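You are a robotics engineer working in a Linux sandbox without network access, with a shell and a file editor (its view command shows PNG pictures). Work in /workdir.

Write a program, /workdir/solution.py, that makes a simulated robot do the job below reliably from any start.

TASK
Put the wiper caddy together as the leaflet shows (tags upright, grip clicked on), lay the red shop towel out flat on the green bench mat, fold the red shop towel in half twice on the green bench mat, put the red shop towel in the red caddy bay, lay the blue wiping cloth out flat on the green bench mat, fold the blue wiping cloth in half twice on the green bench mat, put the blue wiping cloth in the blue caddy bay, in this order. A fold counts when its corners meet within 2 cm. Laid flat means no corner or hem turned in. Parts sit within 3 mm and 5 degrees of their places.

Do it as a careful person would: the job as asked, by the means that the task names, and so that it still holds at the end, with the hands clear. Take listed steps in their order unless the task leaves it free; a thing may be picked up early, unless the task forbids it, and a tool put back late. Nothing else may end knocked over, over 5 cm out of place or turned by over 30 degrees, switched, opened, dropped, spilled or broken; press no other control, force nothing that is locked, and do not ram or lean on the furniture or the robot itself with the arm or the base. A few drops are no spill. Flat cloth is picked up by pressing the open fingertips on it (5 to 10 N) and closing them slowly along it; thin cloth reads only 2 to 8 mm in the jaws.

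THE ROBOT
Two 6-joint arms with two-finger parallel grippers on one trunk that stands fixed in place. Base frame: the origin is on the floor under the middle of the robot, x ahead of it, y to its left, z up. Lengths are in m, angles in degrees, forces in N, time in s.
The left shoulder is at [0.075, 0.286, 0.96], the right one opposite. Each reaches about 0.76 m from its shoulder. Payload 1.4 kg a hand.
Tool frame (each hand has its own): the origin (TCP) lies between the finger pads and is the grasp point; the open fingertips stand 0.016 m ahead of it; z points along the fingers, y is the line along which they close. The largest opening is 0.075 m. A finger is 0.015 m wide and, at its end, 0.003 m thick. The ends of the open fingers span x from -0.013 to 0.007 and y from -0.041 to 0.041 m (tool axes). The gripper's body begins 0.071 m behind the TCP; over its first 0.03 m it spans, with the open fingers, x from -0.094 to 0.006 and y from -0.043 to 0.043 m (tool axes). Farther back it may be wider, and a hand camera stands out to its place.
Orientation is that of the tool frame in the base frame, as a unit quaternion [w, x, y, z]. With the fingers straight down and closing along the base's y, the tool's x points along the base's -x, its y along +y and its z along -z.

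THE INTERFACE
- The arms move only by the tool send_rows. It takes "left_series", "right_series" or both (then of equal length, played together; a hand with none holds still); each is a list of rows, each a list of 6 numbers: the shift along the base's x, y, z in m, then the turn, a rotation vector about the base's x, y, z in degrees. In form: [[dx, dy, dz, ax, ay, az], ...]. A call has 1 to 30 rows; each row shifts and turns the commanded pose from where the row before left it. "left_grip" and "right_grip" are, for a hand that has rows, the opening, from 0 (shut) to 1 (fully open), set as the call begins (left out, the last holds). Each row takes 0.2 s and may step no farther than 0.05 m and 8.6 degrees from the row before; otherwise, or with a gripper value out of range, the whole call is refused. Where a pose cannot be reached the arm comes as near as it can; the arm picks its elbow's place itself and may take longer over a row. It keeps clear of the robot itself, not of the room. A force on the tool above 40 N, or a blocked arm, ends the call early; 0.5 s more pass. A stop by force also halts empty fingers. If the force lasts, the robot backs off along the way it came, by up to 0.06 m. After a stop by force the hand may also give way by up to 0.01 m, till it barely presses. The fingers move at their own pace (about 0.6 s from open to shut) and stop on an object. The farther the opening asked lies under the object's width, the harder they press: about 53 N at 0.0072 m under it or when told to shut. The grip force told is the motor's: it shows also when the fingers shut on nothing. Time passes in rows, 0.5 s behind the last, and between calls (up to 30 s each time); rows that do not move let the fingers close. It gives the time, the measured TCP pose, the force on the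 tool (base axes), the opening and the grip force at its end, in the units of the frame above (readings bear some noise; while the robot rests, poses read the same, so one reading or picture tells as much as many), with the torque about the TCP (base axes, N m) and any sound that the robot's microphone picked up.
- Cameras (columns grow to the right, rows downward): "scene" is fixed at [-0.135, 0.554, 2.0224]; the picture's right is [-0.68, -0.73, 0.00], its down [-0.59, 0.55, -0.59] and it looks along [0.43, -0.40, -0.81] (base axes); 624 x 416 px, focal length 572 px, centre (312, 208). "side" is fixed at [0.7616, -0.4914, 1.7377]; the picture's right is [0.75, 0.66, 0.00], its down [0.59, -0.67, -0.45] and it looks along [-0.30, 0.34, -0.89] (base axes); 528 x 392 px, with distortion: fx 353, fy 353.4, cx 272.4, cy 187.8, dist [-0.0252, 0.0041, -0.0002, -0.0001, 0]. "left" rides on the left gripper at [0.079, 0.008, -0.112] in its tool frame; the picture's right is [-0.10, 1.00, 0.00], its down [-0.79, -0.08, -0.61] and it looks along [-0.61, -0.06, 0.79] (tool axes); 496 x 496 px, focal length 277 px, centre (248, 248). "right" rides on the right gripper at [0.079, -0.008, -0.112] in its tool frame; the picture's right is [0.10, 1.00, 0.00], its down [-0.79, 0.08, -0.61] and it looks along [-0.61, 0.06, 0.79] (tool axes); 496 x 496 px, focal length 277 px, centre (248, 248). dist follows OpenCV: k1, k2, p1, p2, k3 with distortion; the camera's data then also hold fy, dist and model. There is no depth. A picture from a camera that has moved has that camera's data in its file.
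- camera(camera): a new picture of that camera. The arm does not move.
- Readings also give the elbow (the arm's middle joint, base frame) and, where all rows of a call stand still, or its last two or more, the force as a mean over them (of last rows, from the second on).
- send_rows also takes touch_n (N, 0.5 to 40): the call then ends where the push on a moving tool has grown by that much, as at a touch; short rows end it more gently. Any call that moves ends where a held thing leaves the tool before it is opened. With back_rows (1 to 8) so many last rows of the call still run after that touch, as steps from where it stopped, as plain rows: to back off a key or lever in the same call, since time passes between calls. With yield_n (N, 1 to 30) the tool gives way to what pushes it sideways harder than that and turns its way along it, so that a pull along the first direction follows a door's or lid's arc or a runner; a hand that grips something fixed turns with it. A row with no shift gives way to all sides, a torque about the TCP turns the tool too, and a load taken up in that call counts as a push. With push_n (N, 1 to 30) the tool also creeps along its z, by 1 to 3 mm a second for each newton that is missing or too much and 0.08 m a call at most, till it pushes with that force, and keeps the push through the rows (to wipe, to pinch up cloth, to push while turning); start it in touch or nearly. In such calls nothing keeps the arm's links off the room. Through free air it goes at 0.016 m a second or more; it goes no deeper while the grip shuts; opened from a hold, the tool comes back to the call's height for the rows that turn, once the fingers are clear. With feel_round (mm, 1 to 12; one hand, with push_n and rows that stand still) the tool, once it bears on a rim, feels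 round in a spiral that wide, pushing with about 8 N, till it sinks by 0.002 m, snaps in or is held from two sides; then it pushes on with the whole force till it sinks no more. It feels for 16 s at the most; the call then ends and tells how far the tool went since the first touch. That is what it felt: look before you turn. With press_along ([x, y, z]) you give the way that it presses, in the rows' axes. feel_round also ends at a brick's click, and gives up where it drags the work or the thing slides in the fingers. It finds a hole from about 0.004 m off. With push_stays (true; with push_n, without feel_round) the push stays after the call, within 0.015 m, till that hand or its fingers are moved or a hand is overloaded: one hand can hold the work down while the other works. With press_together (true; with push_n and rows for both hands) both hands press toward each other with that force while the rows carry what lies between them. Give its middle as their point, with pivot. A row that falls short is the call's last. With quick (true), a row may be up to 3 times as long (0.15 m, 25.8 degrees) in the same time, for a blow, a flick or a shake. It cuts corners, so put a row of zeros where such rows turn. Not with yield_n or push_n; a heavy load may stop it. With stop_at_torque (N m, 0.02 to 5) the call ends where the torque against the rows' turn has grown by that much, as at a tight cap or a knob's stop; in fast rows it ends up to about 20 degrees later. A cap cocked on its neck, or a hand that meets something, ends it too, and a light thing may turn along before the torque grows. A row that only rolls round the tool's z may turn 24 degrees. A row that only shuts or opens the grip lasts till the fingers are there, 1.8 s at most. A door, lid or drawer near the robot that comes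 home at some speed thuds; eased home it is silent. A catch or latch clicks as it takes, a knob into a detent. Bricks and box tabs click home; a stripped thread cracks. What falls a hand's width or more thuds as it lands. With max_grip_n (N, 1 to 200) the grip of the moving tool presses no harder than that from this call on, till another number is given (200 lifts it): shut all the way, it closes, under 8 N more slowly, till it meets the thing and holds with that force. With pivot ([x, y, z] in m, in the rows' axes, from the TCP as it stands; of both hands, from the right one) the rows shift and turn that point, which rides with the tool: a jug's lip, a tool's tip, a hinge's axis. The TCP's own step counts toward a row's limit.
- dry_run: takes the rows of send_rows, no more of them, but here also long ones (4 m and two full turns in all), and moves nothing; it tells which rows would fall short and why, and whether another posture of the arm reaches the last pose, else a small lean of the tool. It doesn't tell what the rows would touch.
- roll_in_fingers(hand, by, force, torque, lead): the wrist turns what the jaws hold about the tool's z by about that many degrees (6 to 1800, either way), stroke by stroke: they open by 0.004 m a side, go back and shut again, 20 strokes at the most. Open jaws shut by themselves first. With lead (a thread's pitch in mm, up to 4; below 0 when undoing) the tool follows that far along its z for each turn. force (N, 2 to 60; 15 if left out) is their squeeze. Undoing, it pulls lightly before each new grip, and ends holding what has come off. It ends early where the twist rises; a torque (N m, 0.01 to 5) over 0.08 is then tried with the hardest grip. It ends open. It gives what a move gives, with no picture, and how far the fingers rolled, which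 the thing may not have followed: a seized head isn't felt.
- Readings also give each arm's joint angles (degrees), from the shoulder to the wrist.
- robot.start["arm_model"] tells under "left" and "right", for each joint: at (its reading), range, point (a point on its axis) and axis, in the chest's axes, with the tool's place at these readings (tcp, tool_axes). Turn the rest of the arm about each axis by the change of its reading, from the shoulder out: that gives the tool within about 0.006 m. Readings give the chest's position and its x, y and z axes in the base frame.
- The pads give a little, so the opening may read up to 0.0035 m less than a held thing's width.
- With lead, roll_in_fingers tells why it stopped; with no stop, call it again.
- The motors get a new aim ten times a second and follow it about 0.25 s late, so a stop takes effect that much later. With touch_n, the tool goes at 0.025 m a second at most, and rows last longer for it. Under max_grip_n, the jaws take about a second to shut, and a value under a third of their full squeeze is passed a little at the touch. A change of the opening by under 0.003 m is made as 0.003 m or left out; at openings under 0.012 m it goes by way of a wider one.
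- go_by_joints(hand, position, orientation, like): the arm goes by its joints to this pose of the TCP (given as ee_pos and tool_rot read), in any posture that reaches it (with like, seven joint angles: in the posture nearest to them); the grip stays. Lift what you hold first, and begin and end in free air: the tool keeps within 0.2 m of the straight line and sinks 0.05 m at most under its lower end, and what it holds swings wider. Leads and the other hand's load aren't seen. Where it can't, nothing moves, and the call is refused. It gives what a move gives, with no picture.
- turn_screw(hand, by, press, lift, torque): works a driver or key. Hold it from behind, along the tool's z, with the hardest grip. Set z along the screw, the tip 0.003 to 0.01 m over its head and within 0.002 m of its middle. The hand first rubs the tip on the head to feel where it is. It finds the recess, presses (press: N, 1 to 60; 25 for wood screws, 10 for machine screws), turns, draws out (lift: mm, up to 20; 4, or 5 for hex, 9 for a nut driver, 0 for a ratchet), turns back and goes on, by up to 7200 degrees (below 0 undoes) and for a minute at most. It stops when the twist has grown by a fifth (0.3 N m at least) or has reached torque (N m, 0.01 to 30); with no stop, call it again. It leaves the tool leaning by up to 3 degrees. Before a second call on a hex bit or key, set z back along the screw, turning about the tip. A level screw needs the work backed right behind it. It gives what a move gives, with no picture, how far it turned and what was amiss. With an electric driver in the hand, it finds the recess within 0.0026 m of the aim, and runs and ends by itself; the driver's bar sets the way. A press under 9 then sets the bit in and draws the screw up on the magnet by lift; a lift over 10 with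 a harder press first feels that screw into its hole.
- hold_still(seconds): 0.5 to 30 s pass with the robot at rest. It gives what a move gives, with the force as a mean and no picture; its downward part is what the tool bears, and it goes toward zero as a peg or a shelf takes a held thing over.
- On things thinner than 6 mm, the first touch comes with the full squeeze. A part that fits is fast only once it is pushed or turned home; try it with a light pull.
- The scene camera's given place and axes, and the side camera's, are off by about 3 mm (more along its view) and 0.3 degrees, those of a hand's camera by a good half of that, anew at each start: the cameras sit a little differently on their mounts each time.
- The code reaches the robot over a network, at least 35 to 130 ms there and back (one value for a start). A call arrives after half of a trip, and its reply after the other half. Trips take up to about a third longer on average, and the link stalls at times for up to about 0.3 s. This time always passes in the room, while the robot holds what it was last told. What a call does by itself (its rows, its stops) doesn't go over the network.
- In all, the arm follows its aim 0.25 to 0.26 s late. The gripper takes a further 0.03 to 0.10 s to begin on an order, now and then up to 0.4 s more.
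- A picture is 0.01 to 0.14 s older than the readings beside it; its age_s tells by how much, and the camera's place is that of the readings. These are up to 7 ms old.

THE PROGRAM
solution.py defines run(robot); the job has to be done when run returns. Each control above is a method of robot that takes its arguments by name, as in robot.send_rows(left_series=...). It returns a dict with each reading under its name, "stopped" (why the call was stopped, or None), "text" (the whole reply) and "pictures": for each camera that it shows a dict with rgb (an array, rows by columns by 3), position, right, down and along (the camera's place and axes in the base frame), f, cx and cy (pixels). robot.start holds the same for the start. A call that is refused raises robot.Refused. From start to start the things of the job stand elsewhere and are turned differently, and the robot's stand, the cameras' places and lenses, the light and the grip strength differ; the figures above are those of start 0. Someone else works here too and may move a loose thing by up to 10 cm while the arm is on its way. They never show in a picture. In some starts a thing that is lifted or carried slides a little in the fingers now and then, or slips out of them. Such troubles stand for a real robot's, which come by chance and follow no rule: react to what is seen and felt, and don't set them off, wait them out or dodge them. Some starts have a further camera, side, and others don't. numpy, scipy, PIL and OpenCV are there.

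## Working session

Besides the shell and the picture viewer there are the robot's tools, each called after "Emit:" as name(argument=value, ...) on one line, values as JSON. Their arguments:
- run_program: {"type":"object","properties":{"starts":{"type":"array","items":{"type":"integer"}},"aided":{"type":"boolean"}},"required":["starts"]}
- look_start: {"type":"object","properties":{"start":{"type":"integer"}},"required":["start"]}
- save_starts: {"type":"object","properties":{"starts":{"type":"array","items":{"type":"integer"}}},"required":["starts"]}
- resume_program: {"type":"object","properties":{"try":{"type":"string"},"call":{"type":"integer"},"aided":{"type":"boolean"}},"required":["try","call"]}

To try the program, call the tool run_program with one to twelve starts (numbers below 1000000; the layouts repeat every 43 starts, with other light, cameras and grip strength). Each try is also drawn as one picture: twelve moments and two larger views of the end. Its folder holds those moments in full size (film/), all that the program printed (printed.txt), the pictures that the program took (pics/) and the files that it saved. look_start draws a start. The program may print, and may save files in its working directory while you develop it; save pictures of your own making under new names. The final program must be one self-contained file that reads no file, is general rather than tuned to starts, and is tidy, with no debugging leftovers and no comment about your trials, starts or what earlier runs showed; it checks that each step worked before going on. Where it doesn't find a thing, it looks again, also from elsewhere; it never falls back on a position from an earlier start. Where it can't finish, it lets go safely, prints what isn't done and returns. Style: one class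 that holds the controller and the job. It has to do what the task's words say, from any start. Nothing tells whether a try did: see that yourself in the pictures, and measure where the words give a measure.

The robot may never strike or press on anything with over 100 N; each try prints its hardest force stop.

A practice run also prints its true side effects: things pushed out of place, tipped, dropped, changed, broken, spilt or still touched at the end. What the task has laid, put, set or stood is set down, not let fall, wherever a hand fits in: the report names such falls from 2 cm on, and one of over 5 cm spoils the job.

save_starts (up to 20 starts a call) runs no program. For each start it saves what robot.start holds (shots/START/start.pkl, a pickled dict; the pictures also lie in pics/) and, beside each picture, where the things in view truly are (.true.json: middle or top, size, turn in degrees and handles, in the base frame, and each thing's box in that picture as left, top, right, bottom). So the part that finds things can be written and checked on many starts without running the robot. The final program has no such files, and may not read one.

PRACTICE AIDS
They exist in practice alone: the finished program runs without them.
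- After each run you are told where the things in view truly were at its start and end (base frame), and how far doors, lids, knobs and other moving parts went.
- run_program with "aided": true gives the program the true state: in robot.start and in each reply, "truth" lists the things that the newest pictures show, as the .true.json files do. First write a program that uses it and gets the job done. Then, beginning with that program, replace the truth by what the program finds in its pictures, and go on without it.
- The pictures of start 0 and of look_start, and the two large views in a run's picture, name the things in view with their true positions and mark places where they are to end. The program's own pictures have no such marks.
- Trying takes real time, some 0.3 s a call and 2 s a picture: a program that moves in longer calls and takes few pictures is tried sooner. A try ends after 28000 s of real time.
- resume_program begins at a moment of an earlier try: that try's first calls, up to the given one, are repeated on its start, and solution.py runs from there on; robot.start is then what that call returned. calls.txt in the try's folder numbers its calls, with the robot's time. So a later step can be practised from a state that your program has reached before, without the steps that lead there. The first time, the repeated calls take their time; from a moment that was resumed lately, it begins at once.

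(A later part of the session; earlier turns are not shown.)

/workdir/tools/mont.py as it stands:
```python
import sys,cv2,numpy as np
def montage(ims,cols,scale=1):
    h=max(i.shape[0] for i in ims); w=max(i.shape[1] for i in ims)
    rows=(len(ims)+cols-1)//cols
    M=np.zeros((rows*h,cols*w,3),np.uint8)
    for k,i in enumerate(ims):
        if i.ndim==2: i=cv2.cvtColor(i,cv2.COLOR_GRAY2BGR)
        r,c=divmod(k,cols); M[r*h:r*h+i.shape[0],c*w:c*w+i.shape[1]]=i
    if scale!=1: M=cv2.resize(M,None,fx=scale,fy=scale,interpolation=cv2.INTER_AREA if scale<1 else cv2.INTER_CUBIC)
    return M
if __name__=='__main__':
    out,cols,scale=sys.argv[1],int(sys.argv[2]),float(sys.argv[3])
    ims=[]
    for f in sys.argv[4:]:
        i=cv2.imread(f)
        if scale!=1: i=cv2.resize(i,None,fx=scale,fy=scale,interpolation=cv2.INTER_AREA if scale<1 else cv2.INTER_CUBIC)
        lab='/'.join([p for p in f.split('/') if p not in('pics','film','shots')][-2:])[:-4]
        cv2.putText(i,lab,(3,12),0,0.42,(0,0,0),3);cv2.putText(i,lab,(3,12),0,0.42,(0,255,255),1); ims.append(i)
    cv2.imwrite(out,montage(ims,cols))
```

```bash
cd /workdir && ls -R runs/003_start0 | head -100; head -c 6000 runs/003_start0/printed.txt; cat runs/003_start0/calls.txt | cut -c1-400
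```

```text
runs/003_start0:
calls.txt
film
film.png
pics
printed.txt
solution.py

runs/003_start0/film:
00_0s.png
01_6s.png
02_6s.png
03_11s.png
04_11s.png
05_17s.png
06_17s.png
07_22s.png
08_22s.png
09_25s.png
10_25s.png
11_25s.png

runs/003_start0/pics:
000_left.json
000_left.png
000_right.json
000_right.png
000_scene.json
000_scene.png
000_side.json
000_side.png
002_left.json
002_left.png
004_left.json
004_left.png
006_left.json
006_left.png
009_left.json
009_left.png
011_left.json
011_left.png
013_right.json
013_right.png
016_right.json
016_right.png
018_right.json
018_right.png
020_right.json
020_right.png
023_right.json
023_right.png
025_right.json
025_right.png
027_right.json
027_right.png
029_right.json
029_right.png
032_right.json
032_right.png
034_right.json
034_right.png
036_right.json
036_right.png
037_scene.json
037_scene.png
038_side.json
038_side.png
/workdir/runs/003_start0 ['.link', 'solution.py', 'printed.txt', 'pics'] solution.py
['Refused', 'start']
left 5 rows 1.34 s; t 1.6 err [ 0.6 -0.7  3.9] [-0.33 -0.27 -0.09] [0.0, -0.1, 0.6] None []
time: 1.6
left_ee_pos: [0.4506, 0.0993, 0.9539]
left_tool_rot: [0.261, 0.0, 0.965, -0.003]
left_ft_force: [0.0, -0.1, 0.6]
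left_moment: [0.01, -0.02, 0.02]
left_opening: 0.075
left_grip_force: 0.0
left_joint angles: [30.0, 20.8, 0.0, 87.8, 44.6, 104.2, 26.6]
left_elbow: [0.1579, 0.243, 1.2072]
right_ee_pos: [0.2464, -0.4794, 0.9784]
right_tool_rot: [-0.001, 0.001, 1.0, -0.007]
right_ft_force: [-0.4, 0.4, 0.1]
right_moment: [-0.01, 0.03, 0.01]
right_opening: 0.075
right_grip_force: 0.1
right_joint angles: [-37.5, 3.9, 0.0, 100.9, 74.8, 90.7, -37.4]
right_elbow: [0.0901, -0.323, 1.2229]
left joints allow a turn about the tool's z of: [150.0, -90.0]
chest position: [-0.0, -0.0, 0.9598]
chest axes: [[1.0, 0.0, 0.0], [0.0, 1.0, 0.0], [0.0, 0.0, 1.0]]
[{'name': 'divider', 'centre': [0.343, -0.488, 0.788], 'size': [0.192, 0.005, 0.084], 'yaw': -26.0, 'tilt': 0, 'foot_top_z': [0.746, 0.83]}, {'name': 'red tag', 'centre': [0.505, -0.484, 0.781], 'size': [0.06, 0.004, 0.07], 'yaw': -14.0, 'tilt': 0, 'foot_top_z': [0.746, 0.816]}, {'name': 'blue tag', 'centre': [0.684, -0.457, 0.781], 'size': [0.06, 0.004, 0.07], 'yaw': 1.0, 'tilt': 0, 'foot_top_z': [0.746, 0.816]}, {'name': 'carry grip', 'centre': [0.725, -0.234, 0.753], 'size': [0.09, 0.024, 0.026], 'yaw': 82.0, 'tilt': 0, 'foot_top_z': [0.74, 0.766]}, {'name': 'red shop towel', 'centre': [0.385, 0.367, 0.757], 'corners': [[0.323, 0.296, 0.741], [0.484, 0.347, 0.751], [0.437, 0.429, 0.753], [0.285, 0.358, 0.749]], 'top_z': 0.798, 'own_corners': [[0.421, 0.393, 0.741], [0.484, 0.347, 0.751], [0.322, 0.344, 0.741], [0.343, 0.448, 0.748]], 'lies_open': 0.26}, {'name': 'green bench mat', 'top': [0.425, 0.0, 0.742], 'size': [0.33, 0.33], 'yaw': -90.0}, {'name': 'red caddy bay', 'top': [0.368, -0.305, 0.744], 'size': [0.19, 0.182], 'yaw': -90.0}, {'name': 'blue wiping cloth', 'centre': [0.598, 0.36, 0.759], 'corners': [[0.587, 0.279, 0.753], [0.663, 0.379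, 0.759], [0.641, 0.471, 0.747], [0.516, 0.359, 0.752]], 'top_z': 0.792, 'own_corners': [[0.52, 0.364, 0.741], [0.518, 0.301, 0.741], [0.587, 0.279, 0.753], [0.63, 0.467, 0.741]], 'lies_open': 0.23}, {'name': 'blue caddy bay', 'top': [0.562, -0.305, 0.744], 'size': [0.19, 0.182], 'yaw': -90.0}, {'name': 'divider stand', 'centre': [0.343, -0.488, 0.753], 'size': [0.16, 0.044, 0.026], 'yaw': -26.0, 'tilt': 0, 'foot_top_z': [0.74, 0.766]}, {'name': 'leaflet', 'centre': [0.744, 0.055, 0.873], 'size': [0.42, 0.193, 0.265], 'yaw': -86.0, 'tilt': 0, 'foot_top_z': [0.74, 1.005]}, {'name': 'first tag stand', 'centre': [0.505, -0.484, 0.753], 'size': [0.07, 0.044, 0.026], 'yaw': -14.0, 'tilt': 0, 'foot_top_z': [0.74, 0.766]}, {'name': 'wiper caddy', 'centre': [0.465, -0.301, 0.765], 'size': [0.208, 0.386, 0.05], 'yaw': -90.0, 'tilt': 0, 'foot_top_z': [0.74, 0.79]}]
cam left 0.86 None ['stopped', 'text', 'taken', 'truth', 'pictures']
taken
left 4 rows 1.37 s; t 3.2 err [-1.1  0.   3.5] [-0.05  0.23 -0.15] [-2.3, 1.2, -1.2] None []
cam left 0.86 None ['stopped', 'text', 'taken', 'truth', 'pictures']
left 3 rows 0.89 s; t 4.4 err [1.9 1.6 1.2] [-0.04 -0.18  0.35] [-3.3, 2.8, -1.7] None []
cam left 0.78 None ['stopped', 'text', 'taken', 'truth', 'pictures']
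left 4 rows 1.35 s; t 5.9 err [-0.4 -0.3 -3.9] [0.11 0.48 0.15] [2.6, -0.5, 0.1] None []
cam left 1.01 None ['stopped', 'text', 'taken', 'truth', 'pictures']
left 8 rows 1.84 s; t 8.1 err [ 1.2 -0.2  0.3] [0.11 0.11 0.  ] [1.4, -0.6, -0.3] None []
cam left 0.88 None ['stopped', 'text', 'taken', 'truth', 'pictures']
right 6 rows 1.74 s; t 9.9 err [1.2 1.5 1.5] [ 0.11 -0.46  0.23] [0.2, 0.0, 0.6] None []
cam right 0.92 None ['stopped', 'text', 'taken', 'truth', 'pictures']
right 4 rows 1.45 s; t 11.3 err [-0.8  2.8  1.8] [0.11 0.   0.11] [-2.6, 0.3, -0.7] None []
cam right 1.47 None ['stopped', 'text', 'taken', 'truth', 'pictures']
right 3 rows 1.16 s; t 12.6 err [0.5 0.6 2.9] [ 0.34 -0.23  0.23] [-2.4, -1.1, 0.1] None []
cam right 0.83 None ['stopped', 'text', 'taken', 'truth', 'pictures']
right 2 rows 0.99 s; t 13.6 err [ 0.5  1.8 -1.1] [0.46 0.11 0.11] [1.5, 0.9, -0.3] None []
cam right 0.79 None ['stopped', 'text', 'taken', 'truth', 'pictures']
right 12 rows 3.06 s; t 16.7 err [ 0.7 -0.4 -0.5] [-0.08  0.08 -0.  ] [-2.0, -0.2, -0.4] None []
cam right 1.44 None ['stopped', 'text', 'taken', 'truth', 'pictures']
right 3 rows 1.14 s; t 17.9 err [1.  1.4 1.9] [-0.24 -0.08 -0.16] [-2.7, 0.3, -0.1] None []
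cam right 1.1 None ['stopped', 'text', 'taken', 'truth', 'pictures']
right 5 rows 1.39 s; t 19.6 err [ 0.  -2.2  1.9] [-0.57  0.24 -0.16] [-2.0, 1.4, -1.1] None []
cam right 1.13 None ['stopped', 'text', 'taken', 'truth', 'pictures']
right 4 rows 1.4 s; t 21.0 err [ 0.4 -0.7 -1.4] [-0.57  0.57 -0.08] [1.9, -1.0, -0.3] None []
cam right 1.17 None ['stopped', 'text', 'taken', 'truth', 'pictures']
right 4 rows 1.44 s; t 22.4 err [-0.6  0.2  1.5] [-0.49  0.32 -0.  ] [-4.1, 2.0, 0.8] None []
cam right 1.8 None ['stopped', 'text', 'taken', 'truth', 'pictures']
right 12 rows 1.74 s; t 24.2 err [ -26.  -107.9  -27.5] [  0.12  -0.35 -49.03] [3.4, -0.6, 0.7] None []
cam right 1.58 None ['stopped', 'text', 'taken', 'truth', 'pictures']
right 5 rows 1.31 s; t 25.2 err [-155.9 -152.2   29.9] [ 12.98  16.74 -47.06] [-1.2, 0.3, -0.2] None []
cam right 1.27 None ['stopped', 'text', 'taken', 'truth', 'pictures']
cam scene 1.37 None ['stopped', 'text', 'taken', 'truth', 'pictures']
cam side 1.16 None ['stopped', 'text', 'taken', 'truth', 'pictures']
1 1.6 s send_rows
2 1.6 s camera
3 3.2 s send_rows
4 3.3 s camera
5 4.4 s send_rows
6 4.5 s camera
7 5.9 s send_rows
8 5.9 s camera
9 8.1 s send_rows
10 8.1 s camera
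11 9.9 s send_rows
12 10.0 s camera
13 11.3 s send_rows
14 11.4 s camera
15 12.6 s send_rows
16 12.6 s camera
17 13.6 s send_rows
18 13.6 s camera
19 16.7 s send_rows
20 16.8 s camera
21 17.9 s send_rows
22 18.0 s camera
23 19.6 s send_rows
24 19.6 s camera
25 21.0 s send_rows
26 21.0 s camera
27 22.4 s send_rows
28 22.4 s camera
29 24.2 s send_rows
30 24.2 s camera
31 25.2 s send_rows
32 25.3 s camera
33 25.4 s camera
34 25.4 s camera
```

View /workdir/runs/003_start0/film.png

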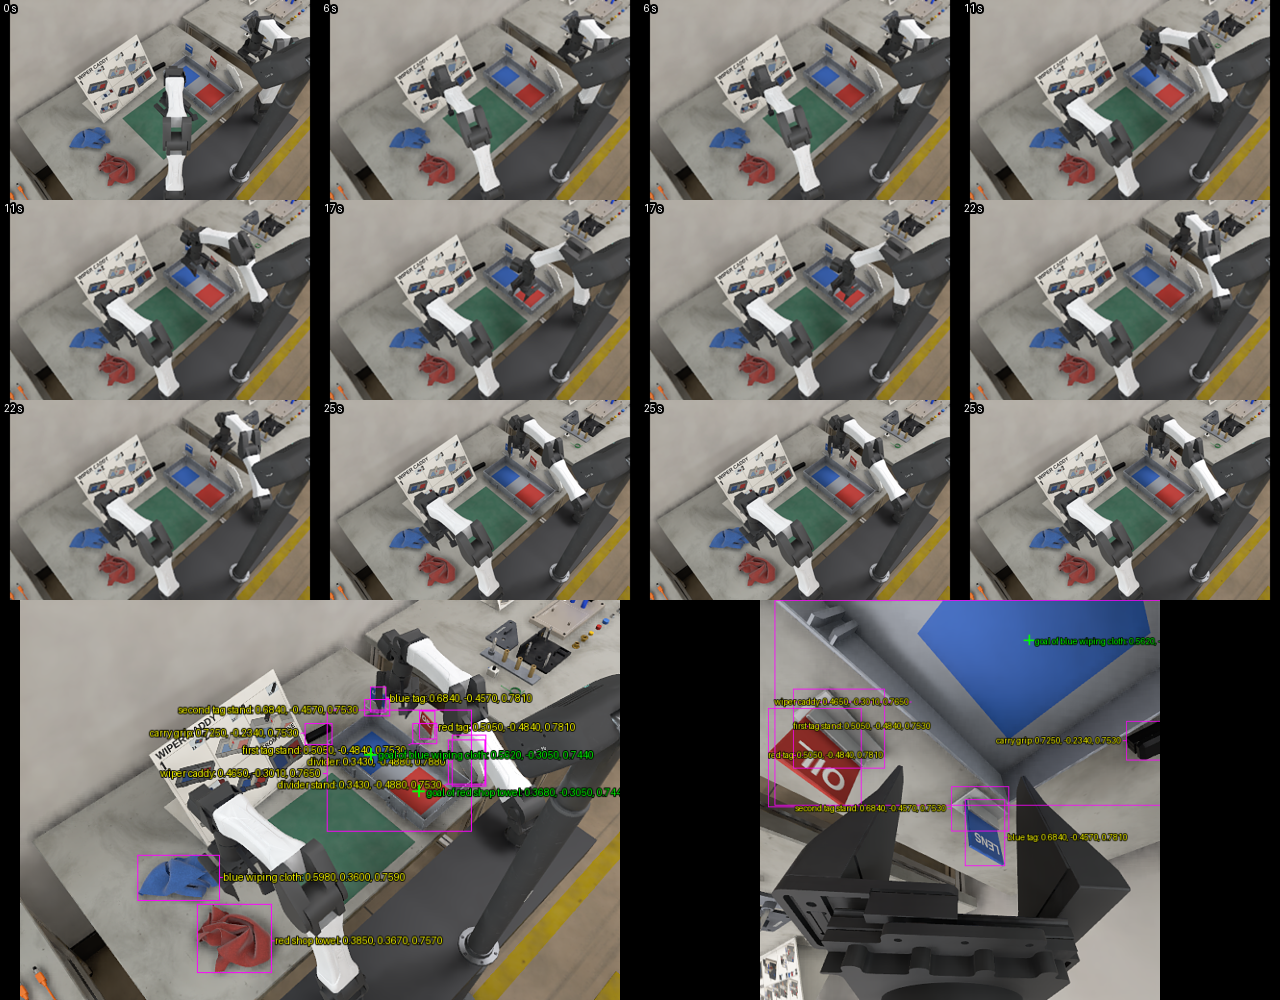

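```bash
cd /workdir && python3 - <<'E'
import cv2,sys
sys.path.insert(0,'tools'); from mont import montage
ims=[cv2.resize(cv2.rotate(cv2.imread(f'runs/003_start0/pics/{n}_left.png'),cv2.ROTATE_180),None,fx=1.9,fy=1.9,interpolation=cv2.INTER_CUBIC) for n in ('002','004','006','009')]
cv2.imwrite('v/a.png',montage(ims,2))
E
python3 tools/mont.py v/b.png 4 1 runs/003_start0/pics/0{11_left,13_right,16_right,18_right,20_right,23_right,25_right,27_right,29_right,32_right,34_right,36_right}.png
```

```text
(no output)
```

View /workdir/v/a.png

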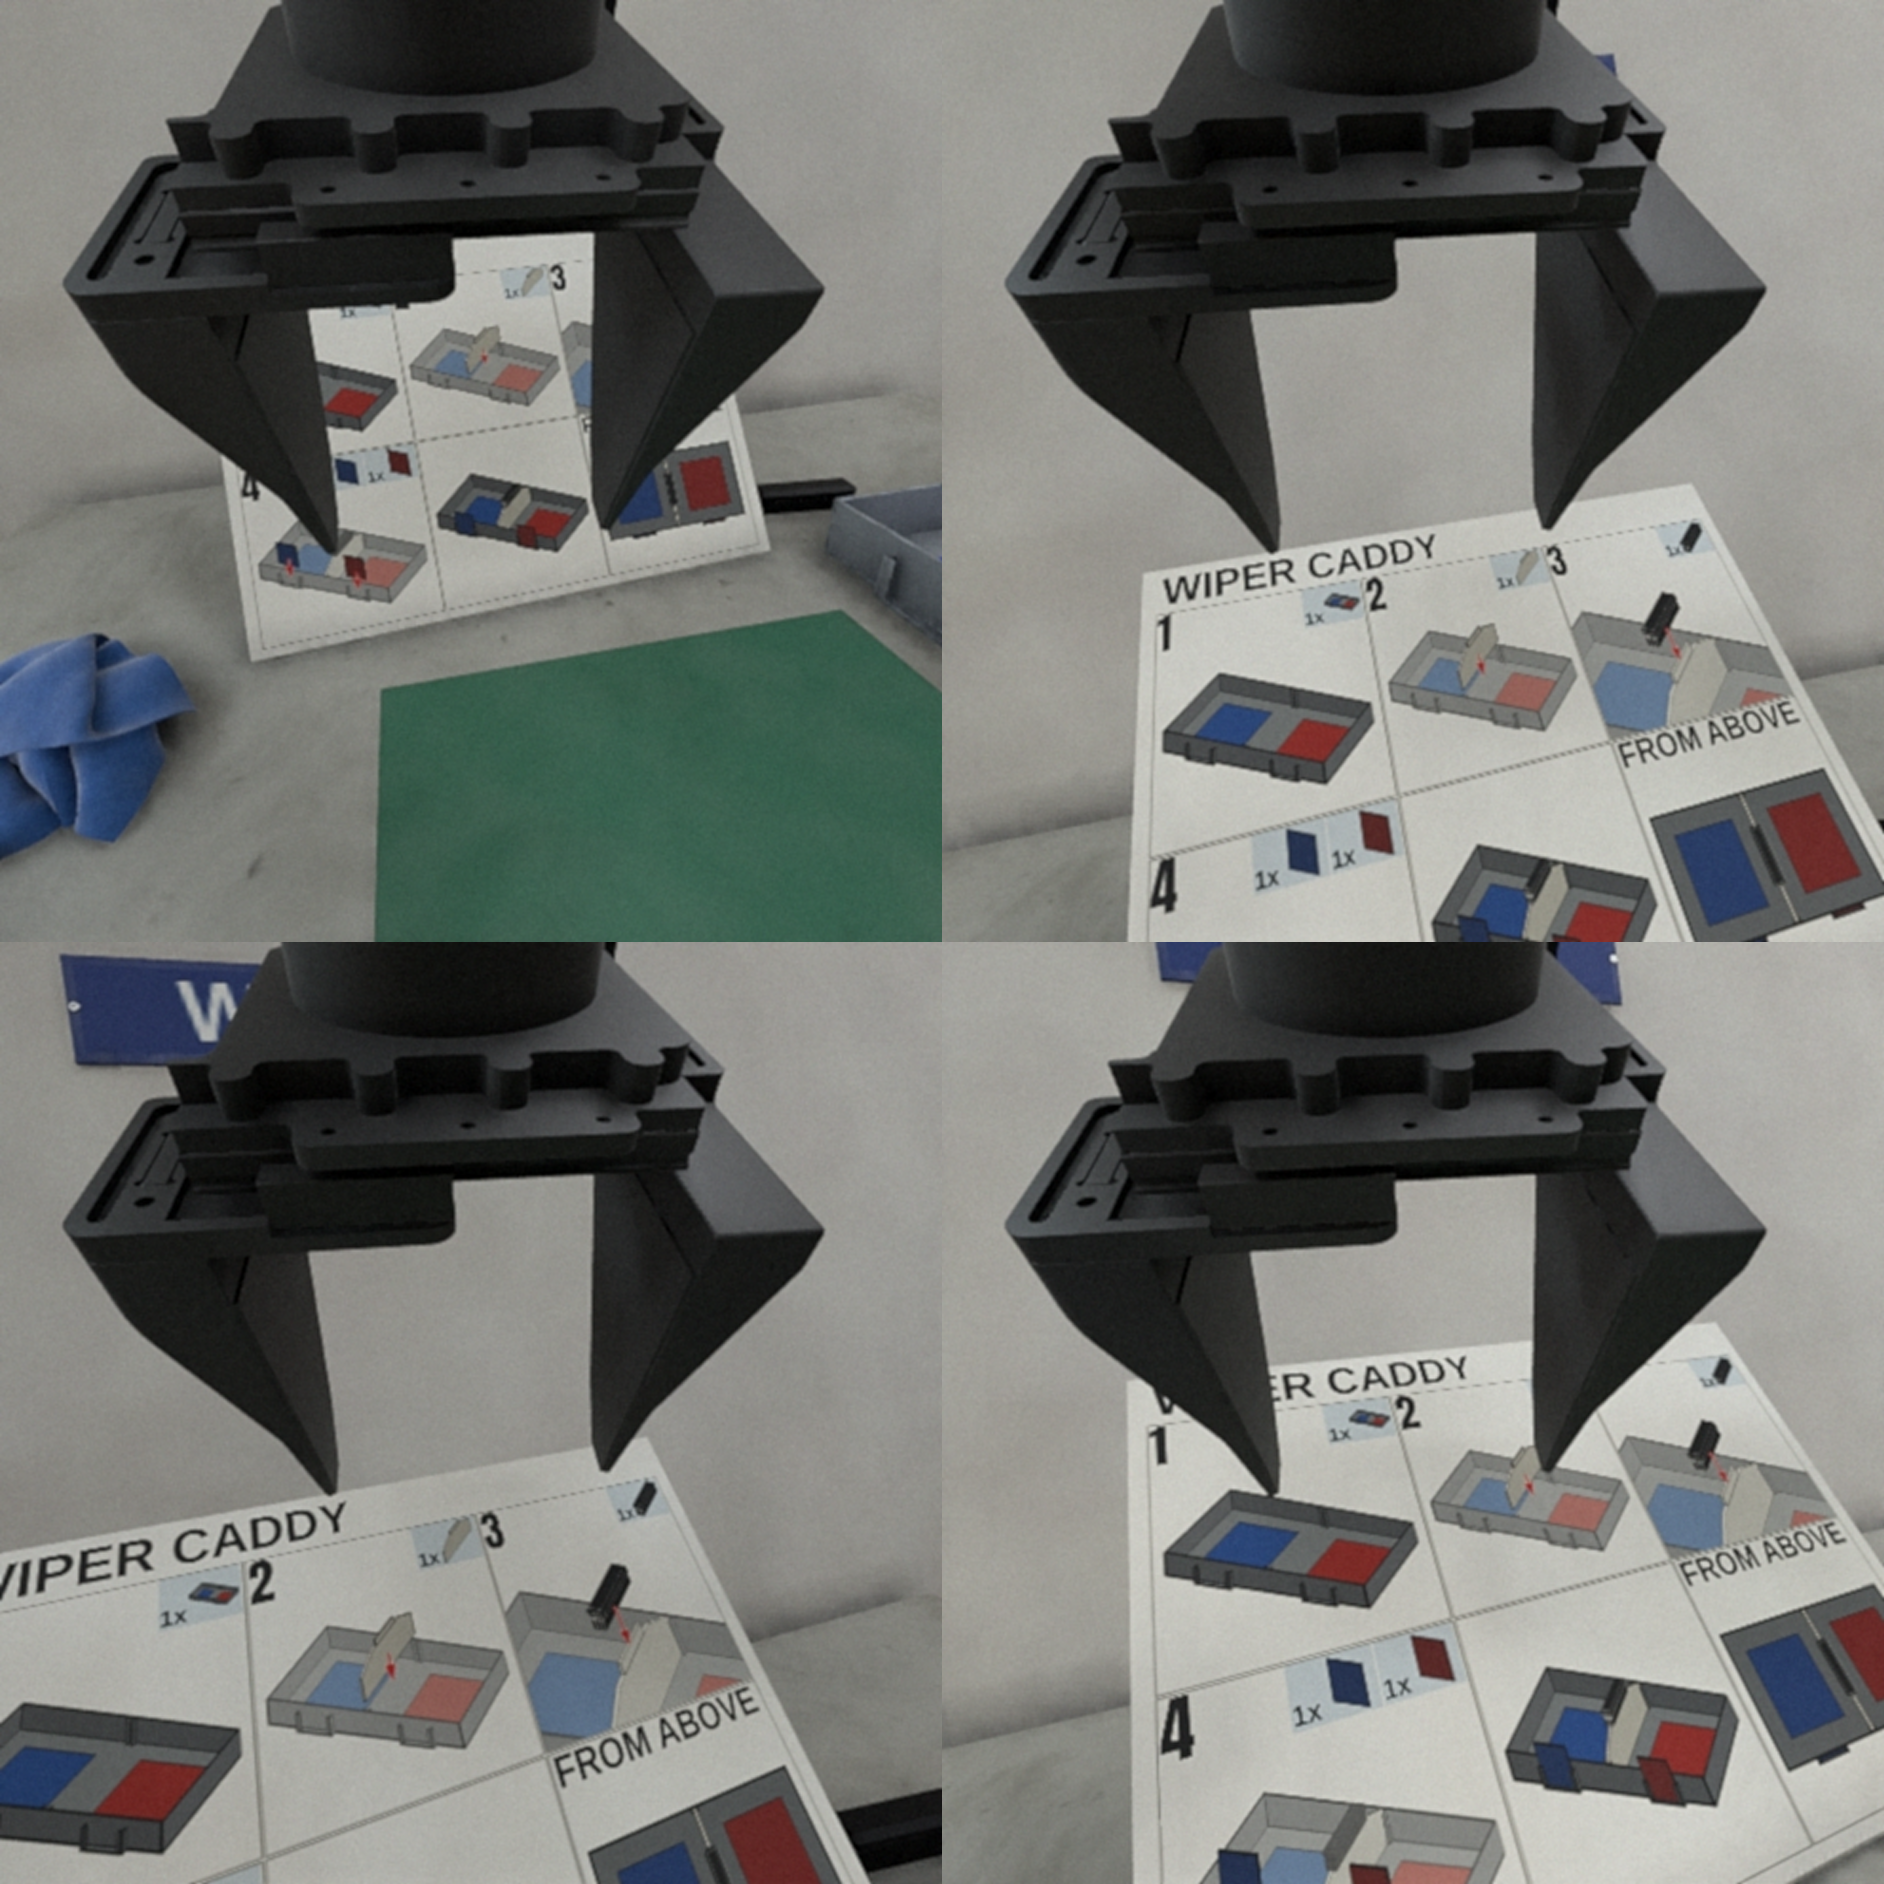

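View /workdir/v/b.png

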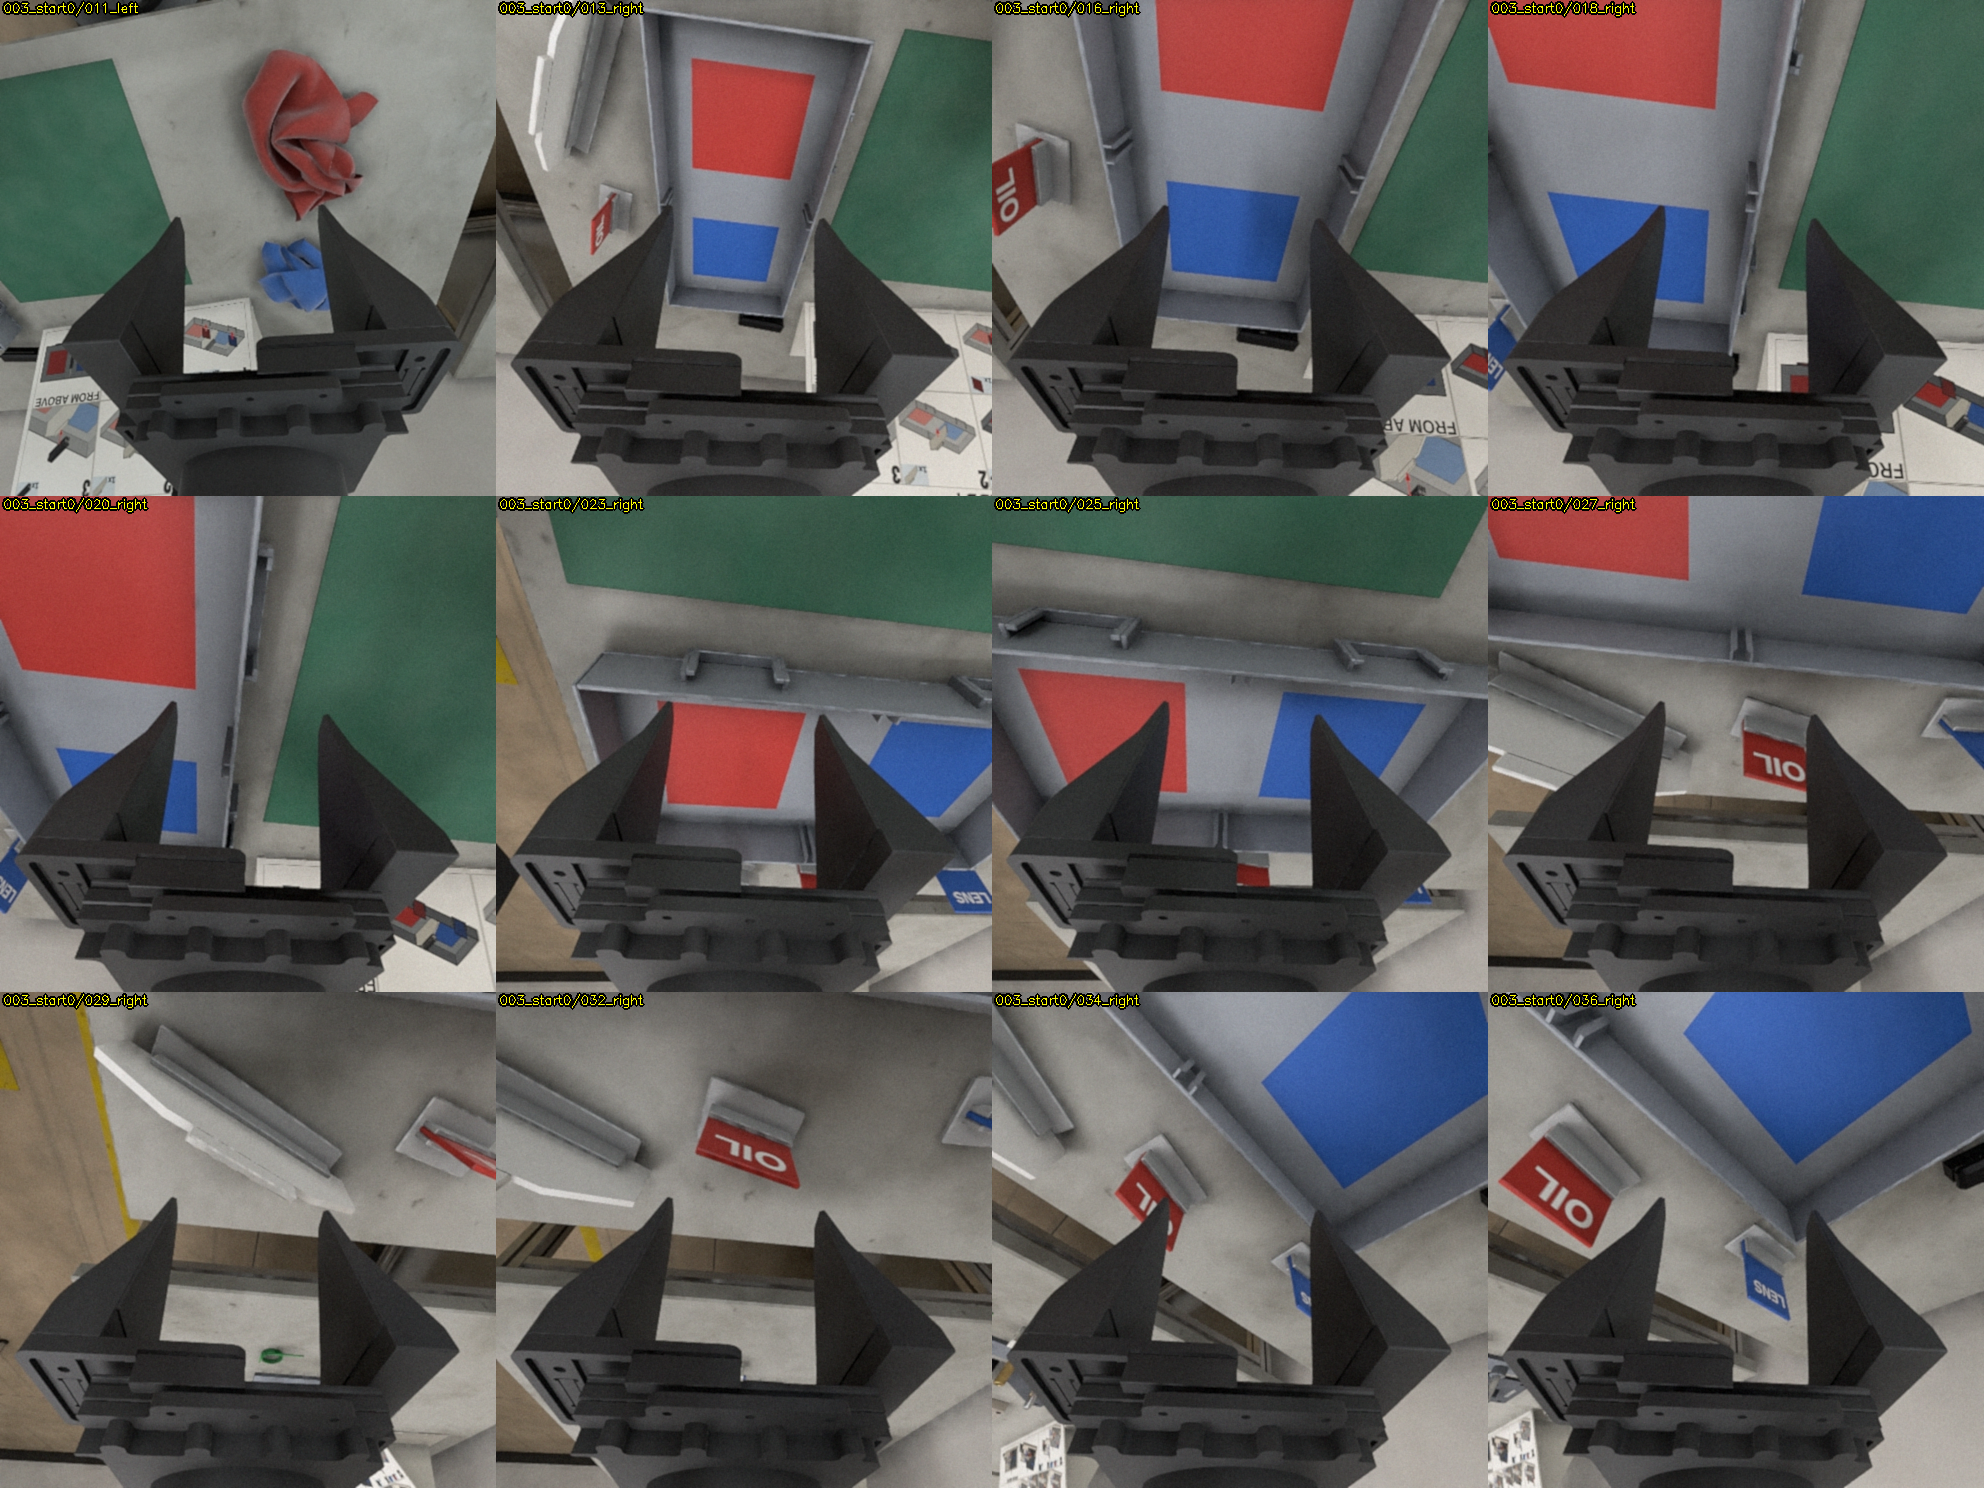

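```bash
cd /workdir && mkdir -p dev && cat > dev/kin.py <<'E'
import numpy as np, pickle
from scipy.spatial.transform import Rotation as Rot
def q2R(q): return Rot.from_quat([q[1],q[2],q[3],q[0]]).as_matrix()
DOWN=np.diag([-1.,1,-1])
def ori(yaw=0,pitch=0,roll=0):
    return Rot.from_euler('xyz',[roll,-pitch,yaw],degrees=True).as_matrix()@DOWN
J=[0,1,3,4,5,6]
def rod(a,t):
    K=np.array([[0,-a[2],a[1]],[a[2],0,-a[0]],[-a[1],a[0],0]])
    return np.eye(3)+np.sin(t)*K+(1-np.cos(t))*K@K
class Arm:
    def __init__(s,start,h):
        m=start['arm_model'][h]; c=np.array(start['chest position']); c=np.array([0,0,.96])
        s.q0=np.radians(np.array(m['at'])[J]); s.ax=np.array(m['axis'])[J]; s.ax/=np.linalg.norm(s.ax,axis=1)[:,None]
        s.pt=np.array(m['point'])[J]+c; s.rng=np.radians(np.array(m['range'])[J])
        s.p=np.array(m['tcp'])+c; s.R=Rot.from_matrix(np.array(m['tool_axes']).T).as_matrix()
    def fk(s,q,full=False):
        R=np.eye(3);t=np.zeros(3);A=[];P=[]
        for i in range(6):
            A.append(R@s.ax[i]);P.append(R@s.pt[i]+t)
            Ri=rod(s.ax[i],q[i]-s.q0[i]); t=t+R@(s.pt[i]-Ri@s.pt[i]); R=R@Ri
        if full: return R@s.p+t,R@s.R,np.array(A),np.array(P)
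        return R@s.p+t,R@s.R
    def ik(s,p,R,q=None,it=40):
        q=s.q0.copy() if q is None else q.copy()
        for k in range(it):
            pp,RR,A,P=s.fk(q,True)
            e=np.r_[p-pp,0.2*Rot.from_matrix(R@RR.T).as_rotvec()]
            if np.abs(e).max()<1e-5: break
            Jm=np.vstack([np.cross(A,pp-P).T,0.2*A.T])
            dq=Jm.T@np.linalg.solve(Jm@Jm.T+1e-5*np.eye(6),e)
            dq*=min(1,0.4/np.abs(dq).max())
            q=np.clip(q+dq,s.rng[:,0],s.rng[:,1])
        return q,np.linalg.norm(e)
E
cat > dev/t1.py <<'E'
import sys; sys.path.insert(0,'/workdir/dev')
from kin import *
np.set_printoptions(precision=4,suppress=True,linewidth=200)
st=pickle.load(open('/workdir/shots/0/start.pkl','rb'))
for h in('left','right'):
  a=Arm(st,h)
  for s in (0,1,8,11):
    d=pickle.load(open(f'/workdir/shots/{s}/start.pkl','rb'))
    p,R=a.fk(np.radians(np.array(d['arm_model'][h]['at'])[J]))
    print(h,s,(p-d[h+'_ee_pos'])*1000,Rot.from_matrix(R@q2R(d[h+'_tool_rot']).T).as_rotvec(degrees=True))
  for s in (0,1):
    a=Arm(pickle.load(open(f'/workdir/shots/{s}/start.pkl','rb')),h)
    p,R,A,P=a.fk(np.radians([0,0,90,0,90,0]),True);print(p,R.ravel());print(np.c_[A,P])
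a=Arm(st,'right')
print('min pitch needed at (r,z), radial direction')
for z in (0.755,0.8,0.85,0.9,0.95,1.0,1.05,1.1,1.15,1.2,1.25,1.3):
    print('%.3f'%z,end=' ')
    for x in np.arange(0.15,0.82,0.05):
        ok=[pt for pt in range(-40,121,5) if a.ik(np.array([x,-0.3,z]),ori(0,pt),np.radians([0,30,90,30,90,0]))[1]<1e-3]
        print('%.2f:%3d..%3d'%(x,min(ok),max(ok)) if ok else '%.2f:   --   '%x,end=' ')
    print()
E
python3 dev/t1.py
```

```text
left 0 [ 0.   0.1 -0. ] [0.0344 0.0343 0.0001]
left 1 [-0.0004  0.0355  0.16  ] [ 0.0195 -0.0601  0.0156]
left 8 [ 0.0893  0.0424 -0.0243] [0.0666 0.0415 0.06  ]
left 11 [ 0.1675  0.1807 -0.1394] [0.0606 0.0097 0.0538]
[0.5654 0.3    1.2401] [ 0.0002 -0.      1.      0.      1.      0.     -1.      0.      0.0002]
[[ 0.      0.     -1.      0.06    0.3     0.9191]
 [ 0.0001  1.      0.      0.08    0.2999  0.96  ]
 [ 0.0001  1.      0.      0.08    0.3     1.224 ]
 [ 0.0001  1.     -0.      0.325   0.3     1.2841]
 [-0.0002  0.      1.      0.3991  0.3     1.3235]
 [-1.     -0.     -0.0002  0.4343  0.3     1.284 ]]
[0.5653 0.3    1.2401] [ 0.0002 -0.      1.      0.      1.      0.     -1.      0.      0.0002]
[[ 0.      0.     -1.      0.06    0.3     0.9191]
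 [-0.      1.      0.      0.08    0.3     0.96  ]
 [-0.      1.     -0.      0.08    0.3     1.224 ]
 [-0.      1.     -0.      0.325   0.2999  1.2841]
 [-0.0002 -0.0001  1.      0.399   0.3     1.3236]
 [-1.     -0.     -0.0002  0.4343  0.3     1.2841]]
right 0 [0.3 0.2 0.1] [ 0.0429 -0.0459  0.0003]
right 1 [0.2777 0.0912 0.0322] [-0.0641  0.0184  0.0744]
right 8 [ 0.2672  0.2349 -0.1171] [-0.0109 -0.0535  0.0765]
right 11 [0.1683 0.1655 0.1023] [ 0.0106 -0.0623  0.0874]
[ 0.5652 -0.3     1.2401] [-0.0001  0.0001  1.      0.      1.     -0.0001 -1.      0.     -0.0001]
[[ 0.      0.      1.      0.06   -0.3     0.9191]
 [-0.      1.      0.      0.08   -0.3     0.96  ]
 [-0.      1.      0.      0.08   -0.3     1.224 ]
 [-0.      1.      0.      0.325  -0.3     1.284 ]
 [-0.0001  0.0001 -1.      0.399  -0.3     1.3235]
 [ 1.     -0.     -0.0001  0.4343 -0.3     1.284 ]]
[ 0.5654 -0.2999  1.24  ] [ 0.     -0.0001  1.     -0.      1.      0.0001 -1.     -0.      0.    ]
[[ 0.      0.      1.      0.06   -0.3     0.9191]
 [-0.      1.      0.      0.08   -0.3     0.96  ]
 [-0.      1.      0.      0.08   -0.3     1.224 ]
 [-0.      1.     -0.      0.325  -0.2999  1.284 ]
 [ 0.      0.     -1.      0.3991 -0.2999  1.3235]
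 [ 1.      0.0001 -0.      0.4343 -0.3     1.284 ]]
min pitch needed at (r,z), radial direction
0.755 0.15:-40..  5 0.20:-40.. 20 0.25:-40.. 30 0.30:-40.. 40 0.35:-40.. 55 0.40:-30.. 60 0.45:-20.. 65 0.50:-10.. 70 0.55:  0.. 75 0.60: 15.. 80 0.65: 25.. 90 0.70: 40..100 0.75: 50..115 0.80: 70.. 95 
0.800 0.15:-40.. 20 0.20:-40.. 25 0.25:-40.. 35 0.30:-40.. 45 0.35:-40.. 55 0.40:-30.. 65 0.45:-20.. 70 0.50:-10.. 75 0.55:  5.. 80 0.60: 15.. 85 0.65: 25.. 90 0.70: 40..100 0.75: 50..120 0.80: 70..105 
0.850 0.15:-40.. 35 0.20:-40.. 45 0.25:-40.. 45 0.30:-40.. 50 0.35:-30.. 60 0.40:-25.. 75 0.45:-15.. 75 0.50: -5.. 80 0.55:  5.. 85 0.60: 20.. 90 0.65: 30.. 95 0.70: 40..100 0.75: 55..115 0.80: 70..115 
0.900 0.15:-40.. 40 0.20:-40.. 50 0.25:-40.. 60 0.30:-30.. 60 0.35:-25.. 70 0.40:-15.. 80 0.45:-10.. 85 0.50:  0.. 85 0.55: 10.. 90 0.60: 20.. 95 0.65: 30..100 0.70: 45..105 0.75: 55..115 0.80: 70..120 
0.950 0.15:-35.. 45 0.20:-30.. 55 0.25:-25.. 65 0.30:-20.. 75 0.35:-15.. 80 0.40:-10.. 90 0.45:  0.. 90 0.50:  5.. 95 0.55: 15.. 95 0.60: 25..100 0.65: 35..105 0.70: 50..110 0.75: 60..120 0.80: 75..120 
1.000 0.15:  0.. 55 0.20: -5.. 65 0.25:-10.. 75 0.30: -5.. 90 0.35: -5.. 90 0.40:  0..100 0.45:  5..100 0.50: 15..100 0.55: 20..100 0.60: 30..105 0.65: 40..110 0.70: 50..115 0.75: 65..120 0.80: 80..120 
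1.050 0.15: 25.. 65 0.20: 15.. 70 0.25: 10.. 80 0.30:  5..100 0.35: 10..100 0.40: 10..105 0.45: 15..105 0.50: 20..105 0.55: 30..110 0.60: 40..110 0.65: 50..115 0.70: 60..120 0.75: 70..120 0.80: 85..120 
1.100 0.15: 40.. 75 0.20: 30.. 80 0.25: 20.. 90 0.30: 20..110 0.35: 20..115 0.40: 20..115 0.45: 25..115 0.50: 30..115 0.55: 35..115 0.60: 45..115 0.65: 55..120 0.70: 65..120 0.75: 75..120 0.80: 90..120 
1.150 0.15: 50.. 85 0.20: 40.. 90 0.25: 35..100 0.30: 30..120 0.35: 30..120 0.40: 30..120 0.45: 35..120 0.50: 40..120 0.55: 45..120 0.60: 55..120 0.65: 65..120 0.70: 70..120 0.75: 85..120 0.80:100..120 
1.200 0.15: 60.. 95 0.20: 50..105 0.25: 45..120 0.30: 40..120 0.35: 40..120 0.40: 40..120 0.45: 45..120 0.50: 50..120 0.55: 55..120 0.60: 65..120 0.65: 70..120 0.70: 80..120 0.75: 90..120 0.80:115..120 
1.250 0.15: 65..110 0.20: 60..115 0.25: 55..120 0.30: 50..120 0.35: 50..120 0.40: 50..120 0.45: 55..120 0.50: 60..120 0.55: 65..120 0.60: 70..120 0.65: 80..120 0.70: 90..120 0.75:100..120 0.80:   --    
1.300 0.15: 75..120 0.20: 70..120 0.25: 65..120 0.30: 60..120 0.35: 60..120 0.40: 65..120 0.45: 65..120 0.50: 70..120 0.55: 75..120 0.60: 80..120 0.65: 90..120 0.70:100..120 0.75:115..120 0.80:   --    
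```

```bash
cd /workdir && cat > dev/logbot.py <<'E'
import pickle,time,numpy as np,cv2,os
class Log:
    """dev wrapper: records every call"""
    def __init__(s,robot):
        s._r=robot; s.start=robot.start; s.Refused=robot.Refused; s.n=0; s.f=open('log.pkl','wb'); s.t0=time.time()
        os.makedirs('im',exist_ok=True)
        s.truth={}
        s._rec('start',{},robot.start,0)
    def _rec(s,name,kw,r,dt):
        d=dict(r); P={}
        for c,p in (r.get('pictures') or {}).items():
            p=dict(p); fn='im/%04d_%s.png'%(s.n,c); cv2.imwrite(fn,p.pop('rgb')[...,::-1],[cv2.IMWRITE_PNG_COMPRESSION,1]); p['file']=fn; P[c]=p
        d['pictures']=P
        for t in r.get('truth') or []: s.truth[t['name']]=t
        pickle.dump((s.n,name,kw,d,dt),s.f); s.f.flush()
    def __getattr__(s,name):
        fn=getattr(s._r,name)
        def call(**kw):
            t=time.time(); s.n+=1
            r=fn(**kw); s._rec(name,kw,r,time.time()-t); return r
        return call
def load(run,pics=True):
    out=[]
    with open(run+'/log.pkl','rb') as f:
        while True:
            try: e=pickle.load(f)
            except Exception: break
            if pics:
                for p in e[3]['pictures'].values(): p['rgb']=cv2.imread(run+'/'+p['file'])[...,::-1].copy()
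            out.append(e)
    return out
E
cat > dev/base0.py <<'E'
import numpy as np,time
from kin import *
from logbot import Log
H=('left','right')
class B:
    def __init__(s,robot):
        s.robot=Log(robot); s.r=robot.start
        st=pickle.load(open('/workdir/shots/0/start.pkl','rb'))
        s.arm={h:Arm(st,h) for h in H}
        s.cmd={h:s.pose(h) for h in H}
    def pose(s,h): return np.array(s.r[h+'_ee_pos']),q2R(s.r[h+'_tool_rot'])
    def q(s,h): return np.radians(np.array(s.r[h+'_joint angles'])[J])
    def ok(s,h,p,R):
        q,e=s.arm[h].ik(np.array(p),R,s.q(h)); return e<1e-3
    def move(s,left=None,right=None,step=0.045,turn=8,n=None,quiet=False,hold=0,**kw):
        T={h:t for h,t in(('left',left),('right',right)) if t is not None}
        D={h:(np.array(t[0])-s.cmd[h][0],Rot.from_matrix(t[1]@s.cmd[h][1].T).as_rotvec(degrees=True)) for h,t in T.items()}
        n=n or max(int(max(np.linalg.norm(d)/step,np.linalg.norm(rv)/turn))+1 for d,rv in D.values())
        t=time.time(); left_n=n
        while left_n>0:
            k=min(30-hold,left_n); left_n-=k
            s.r=r=s.robot.send_rows(**{h+'_series':[[float(v) for v in np.r_[d,rv]/n]]*k+[[0.]*6]*hold for h,(d,rv) in D.items()},**kw)
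            if r['stopped']: break
        for h,tt in T.items():
            p,R=s.pose(h)
            s.cmd[h]=(np.array(tt[0],float),tt[1])
            if not quiet: print(s.robot.n,h,n,'rows %.1fs'%(time.time()-t),'t',r['time'],'at',p,'err',np.round((p-tt[0])*1000,1),np.round(Rot.from_matrix(R@tt[1].T).as_rotvec(degrees=True),1),'F',r[h+'_ft_force'],'op',r[h+'_opening'],r[h+'_grip_force'],r['stopped'])
            if r['stopped'] or np.linalg.norm(p-tt[0])>0.03: s.cmd[h]=(p,R)
        extra=[l for l in r['text'].split('\n') if not l.startswith(('time','left_','right_','chest','left joints','right joints'))]
        if extra: print('   >>',extra)
        return r
    def cam(s,c): return s.robot.camera(camera=c)
E
cat > solution.py <<'E'
import sys; sys.path.insert(0,'/workdir/dev')
from base0 import *
def run(robot):
    b=B(robot); print(time.time())
    m=np.array(b.robot.truth['green bench mat']['top'])
    rng=np.random.default_rng(1)
    b.move(left=([0.25,0.4,0.98],ori(20,0)),right=([0.25,-0.45,0.98],ori(-20,0)))
    b.cam('scene');b.cam('side')
    for h,sg in(('left',1),('right',-1)):
        k=0
        while k<18:
            p=np.array([rng.uniform(0.25,m[0]+0.12),m[1]+(rng.uniform(-0.15,0.25) if sg>0 else rng.uniform(-0.4,0.1)),rng.uniform(0.87,1.1)])
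            az=np.degrees(np.arctan2(p[1]-sg*.3,p[0]-.06))
            R=ori(az,rng.uniform(-15,35))@Rot.from_euler('z',rng.uniform(-80,80),degrees=True).as_matrix()
            c=p+R@[0.079,0,-0.112]; d=R@[-0.25,0,0.97]; g=c+d*(0.742-c[2])/d[2]
            if abs(g[0]-m[0])>0.08 or not (-0.25 if sg<0 else -0.15)<g[1]-m[1]<0.05: continue
            if p[2]<0.98 and g[1]-m[1]>-0.12: continue
            p0,R0=b.cmd[h]; rv=Rot.from_matrix(R@R0.T).as_rotvec()
            if not all(b.ok(h,p0+(p-p0)*t+[0,0,.01],Rot.from_rotvec(rv*t).as_matrix()@R0) for t in np.linspace(0.1,1,8)): continue
            b.move(**{h:(p,R)}); b.cam(h); k+=1
        b.move(**{h:([0.25,sg*0.4,0.98],ori(20*sg,10))})
    print(time.time())
E
```

```text
(no output)
```

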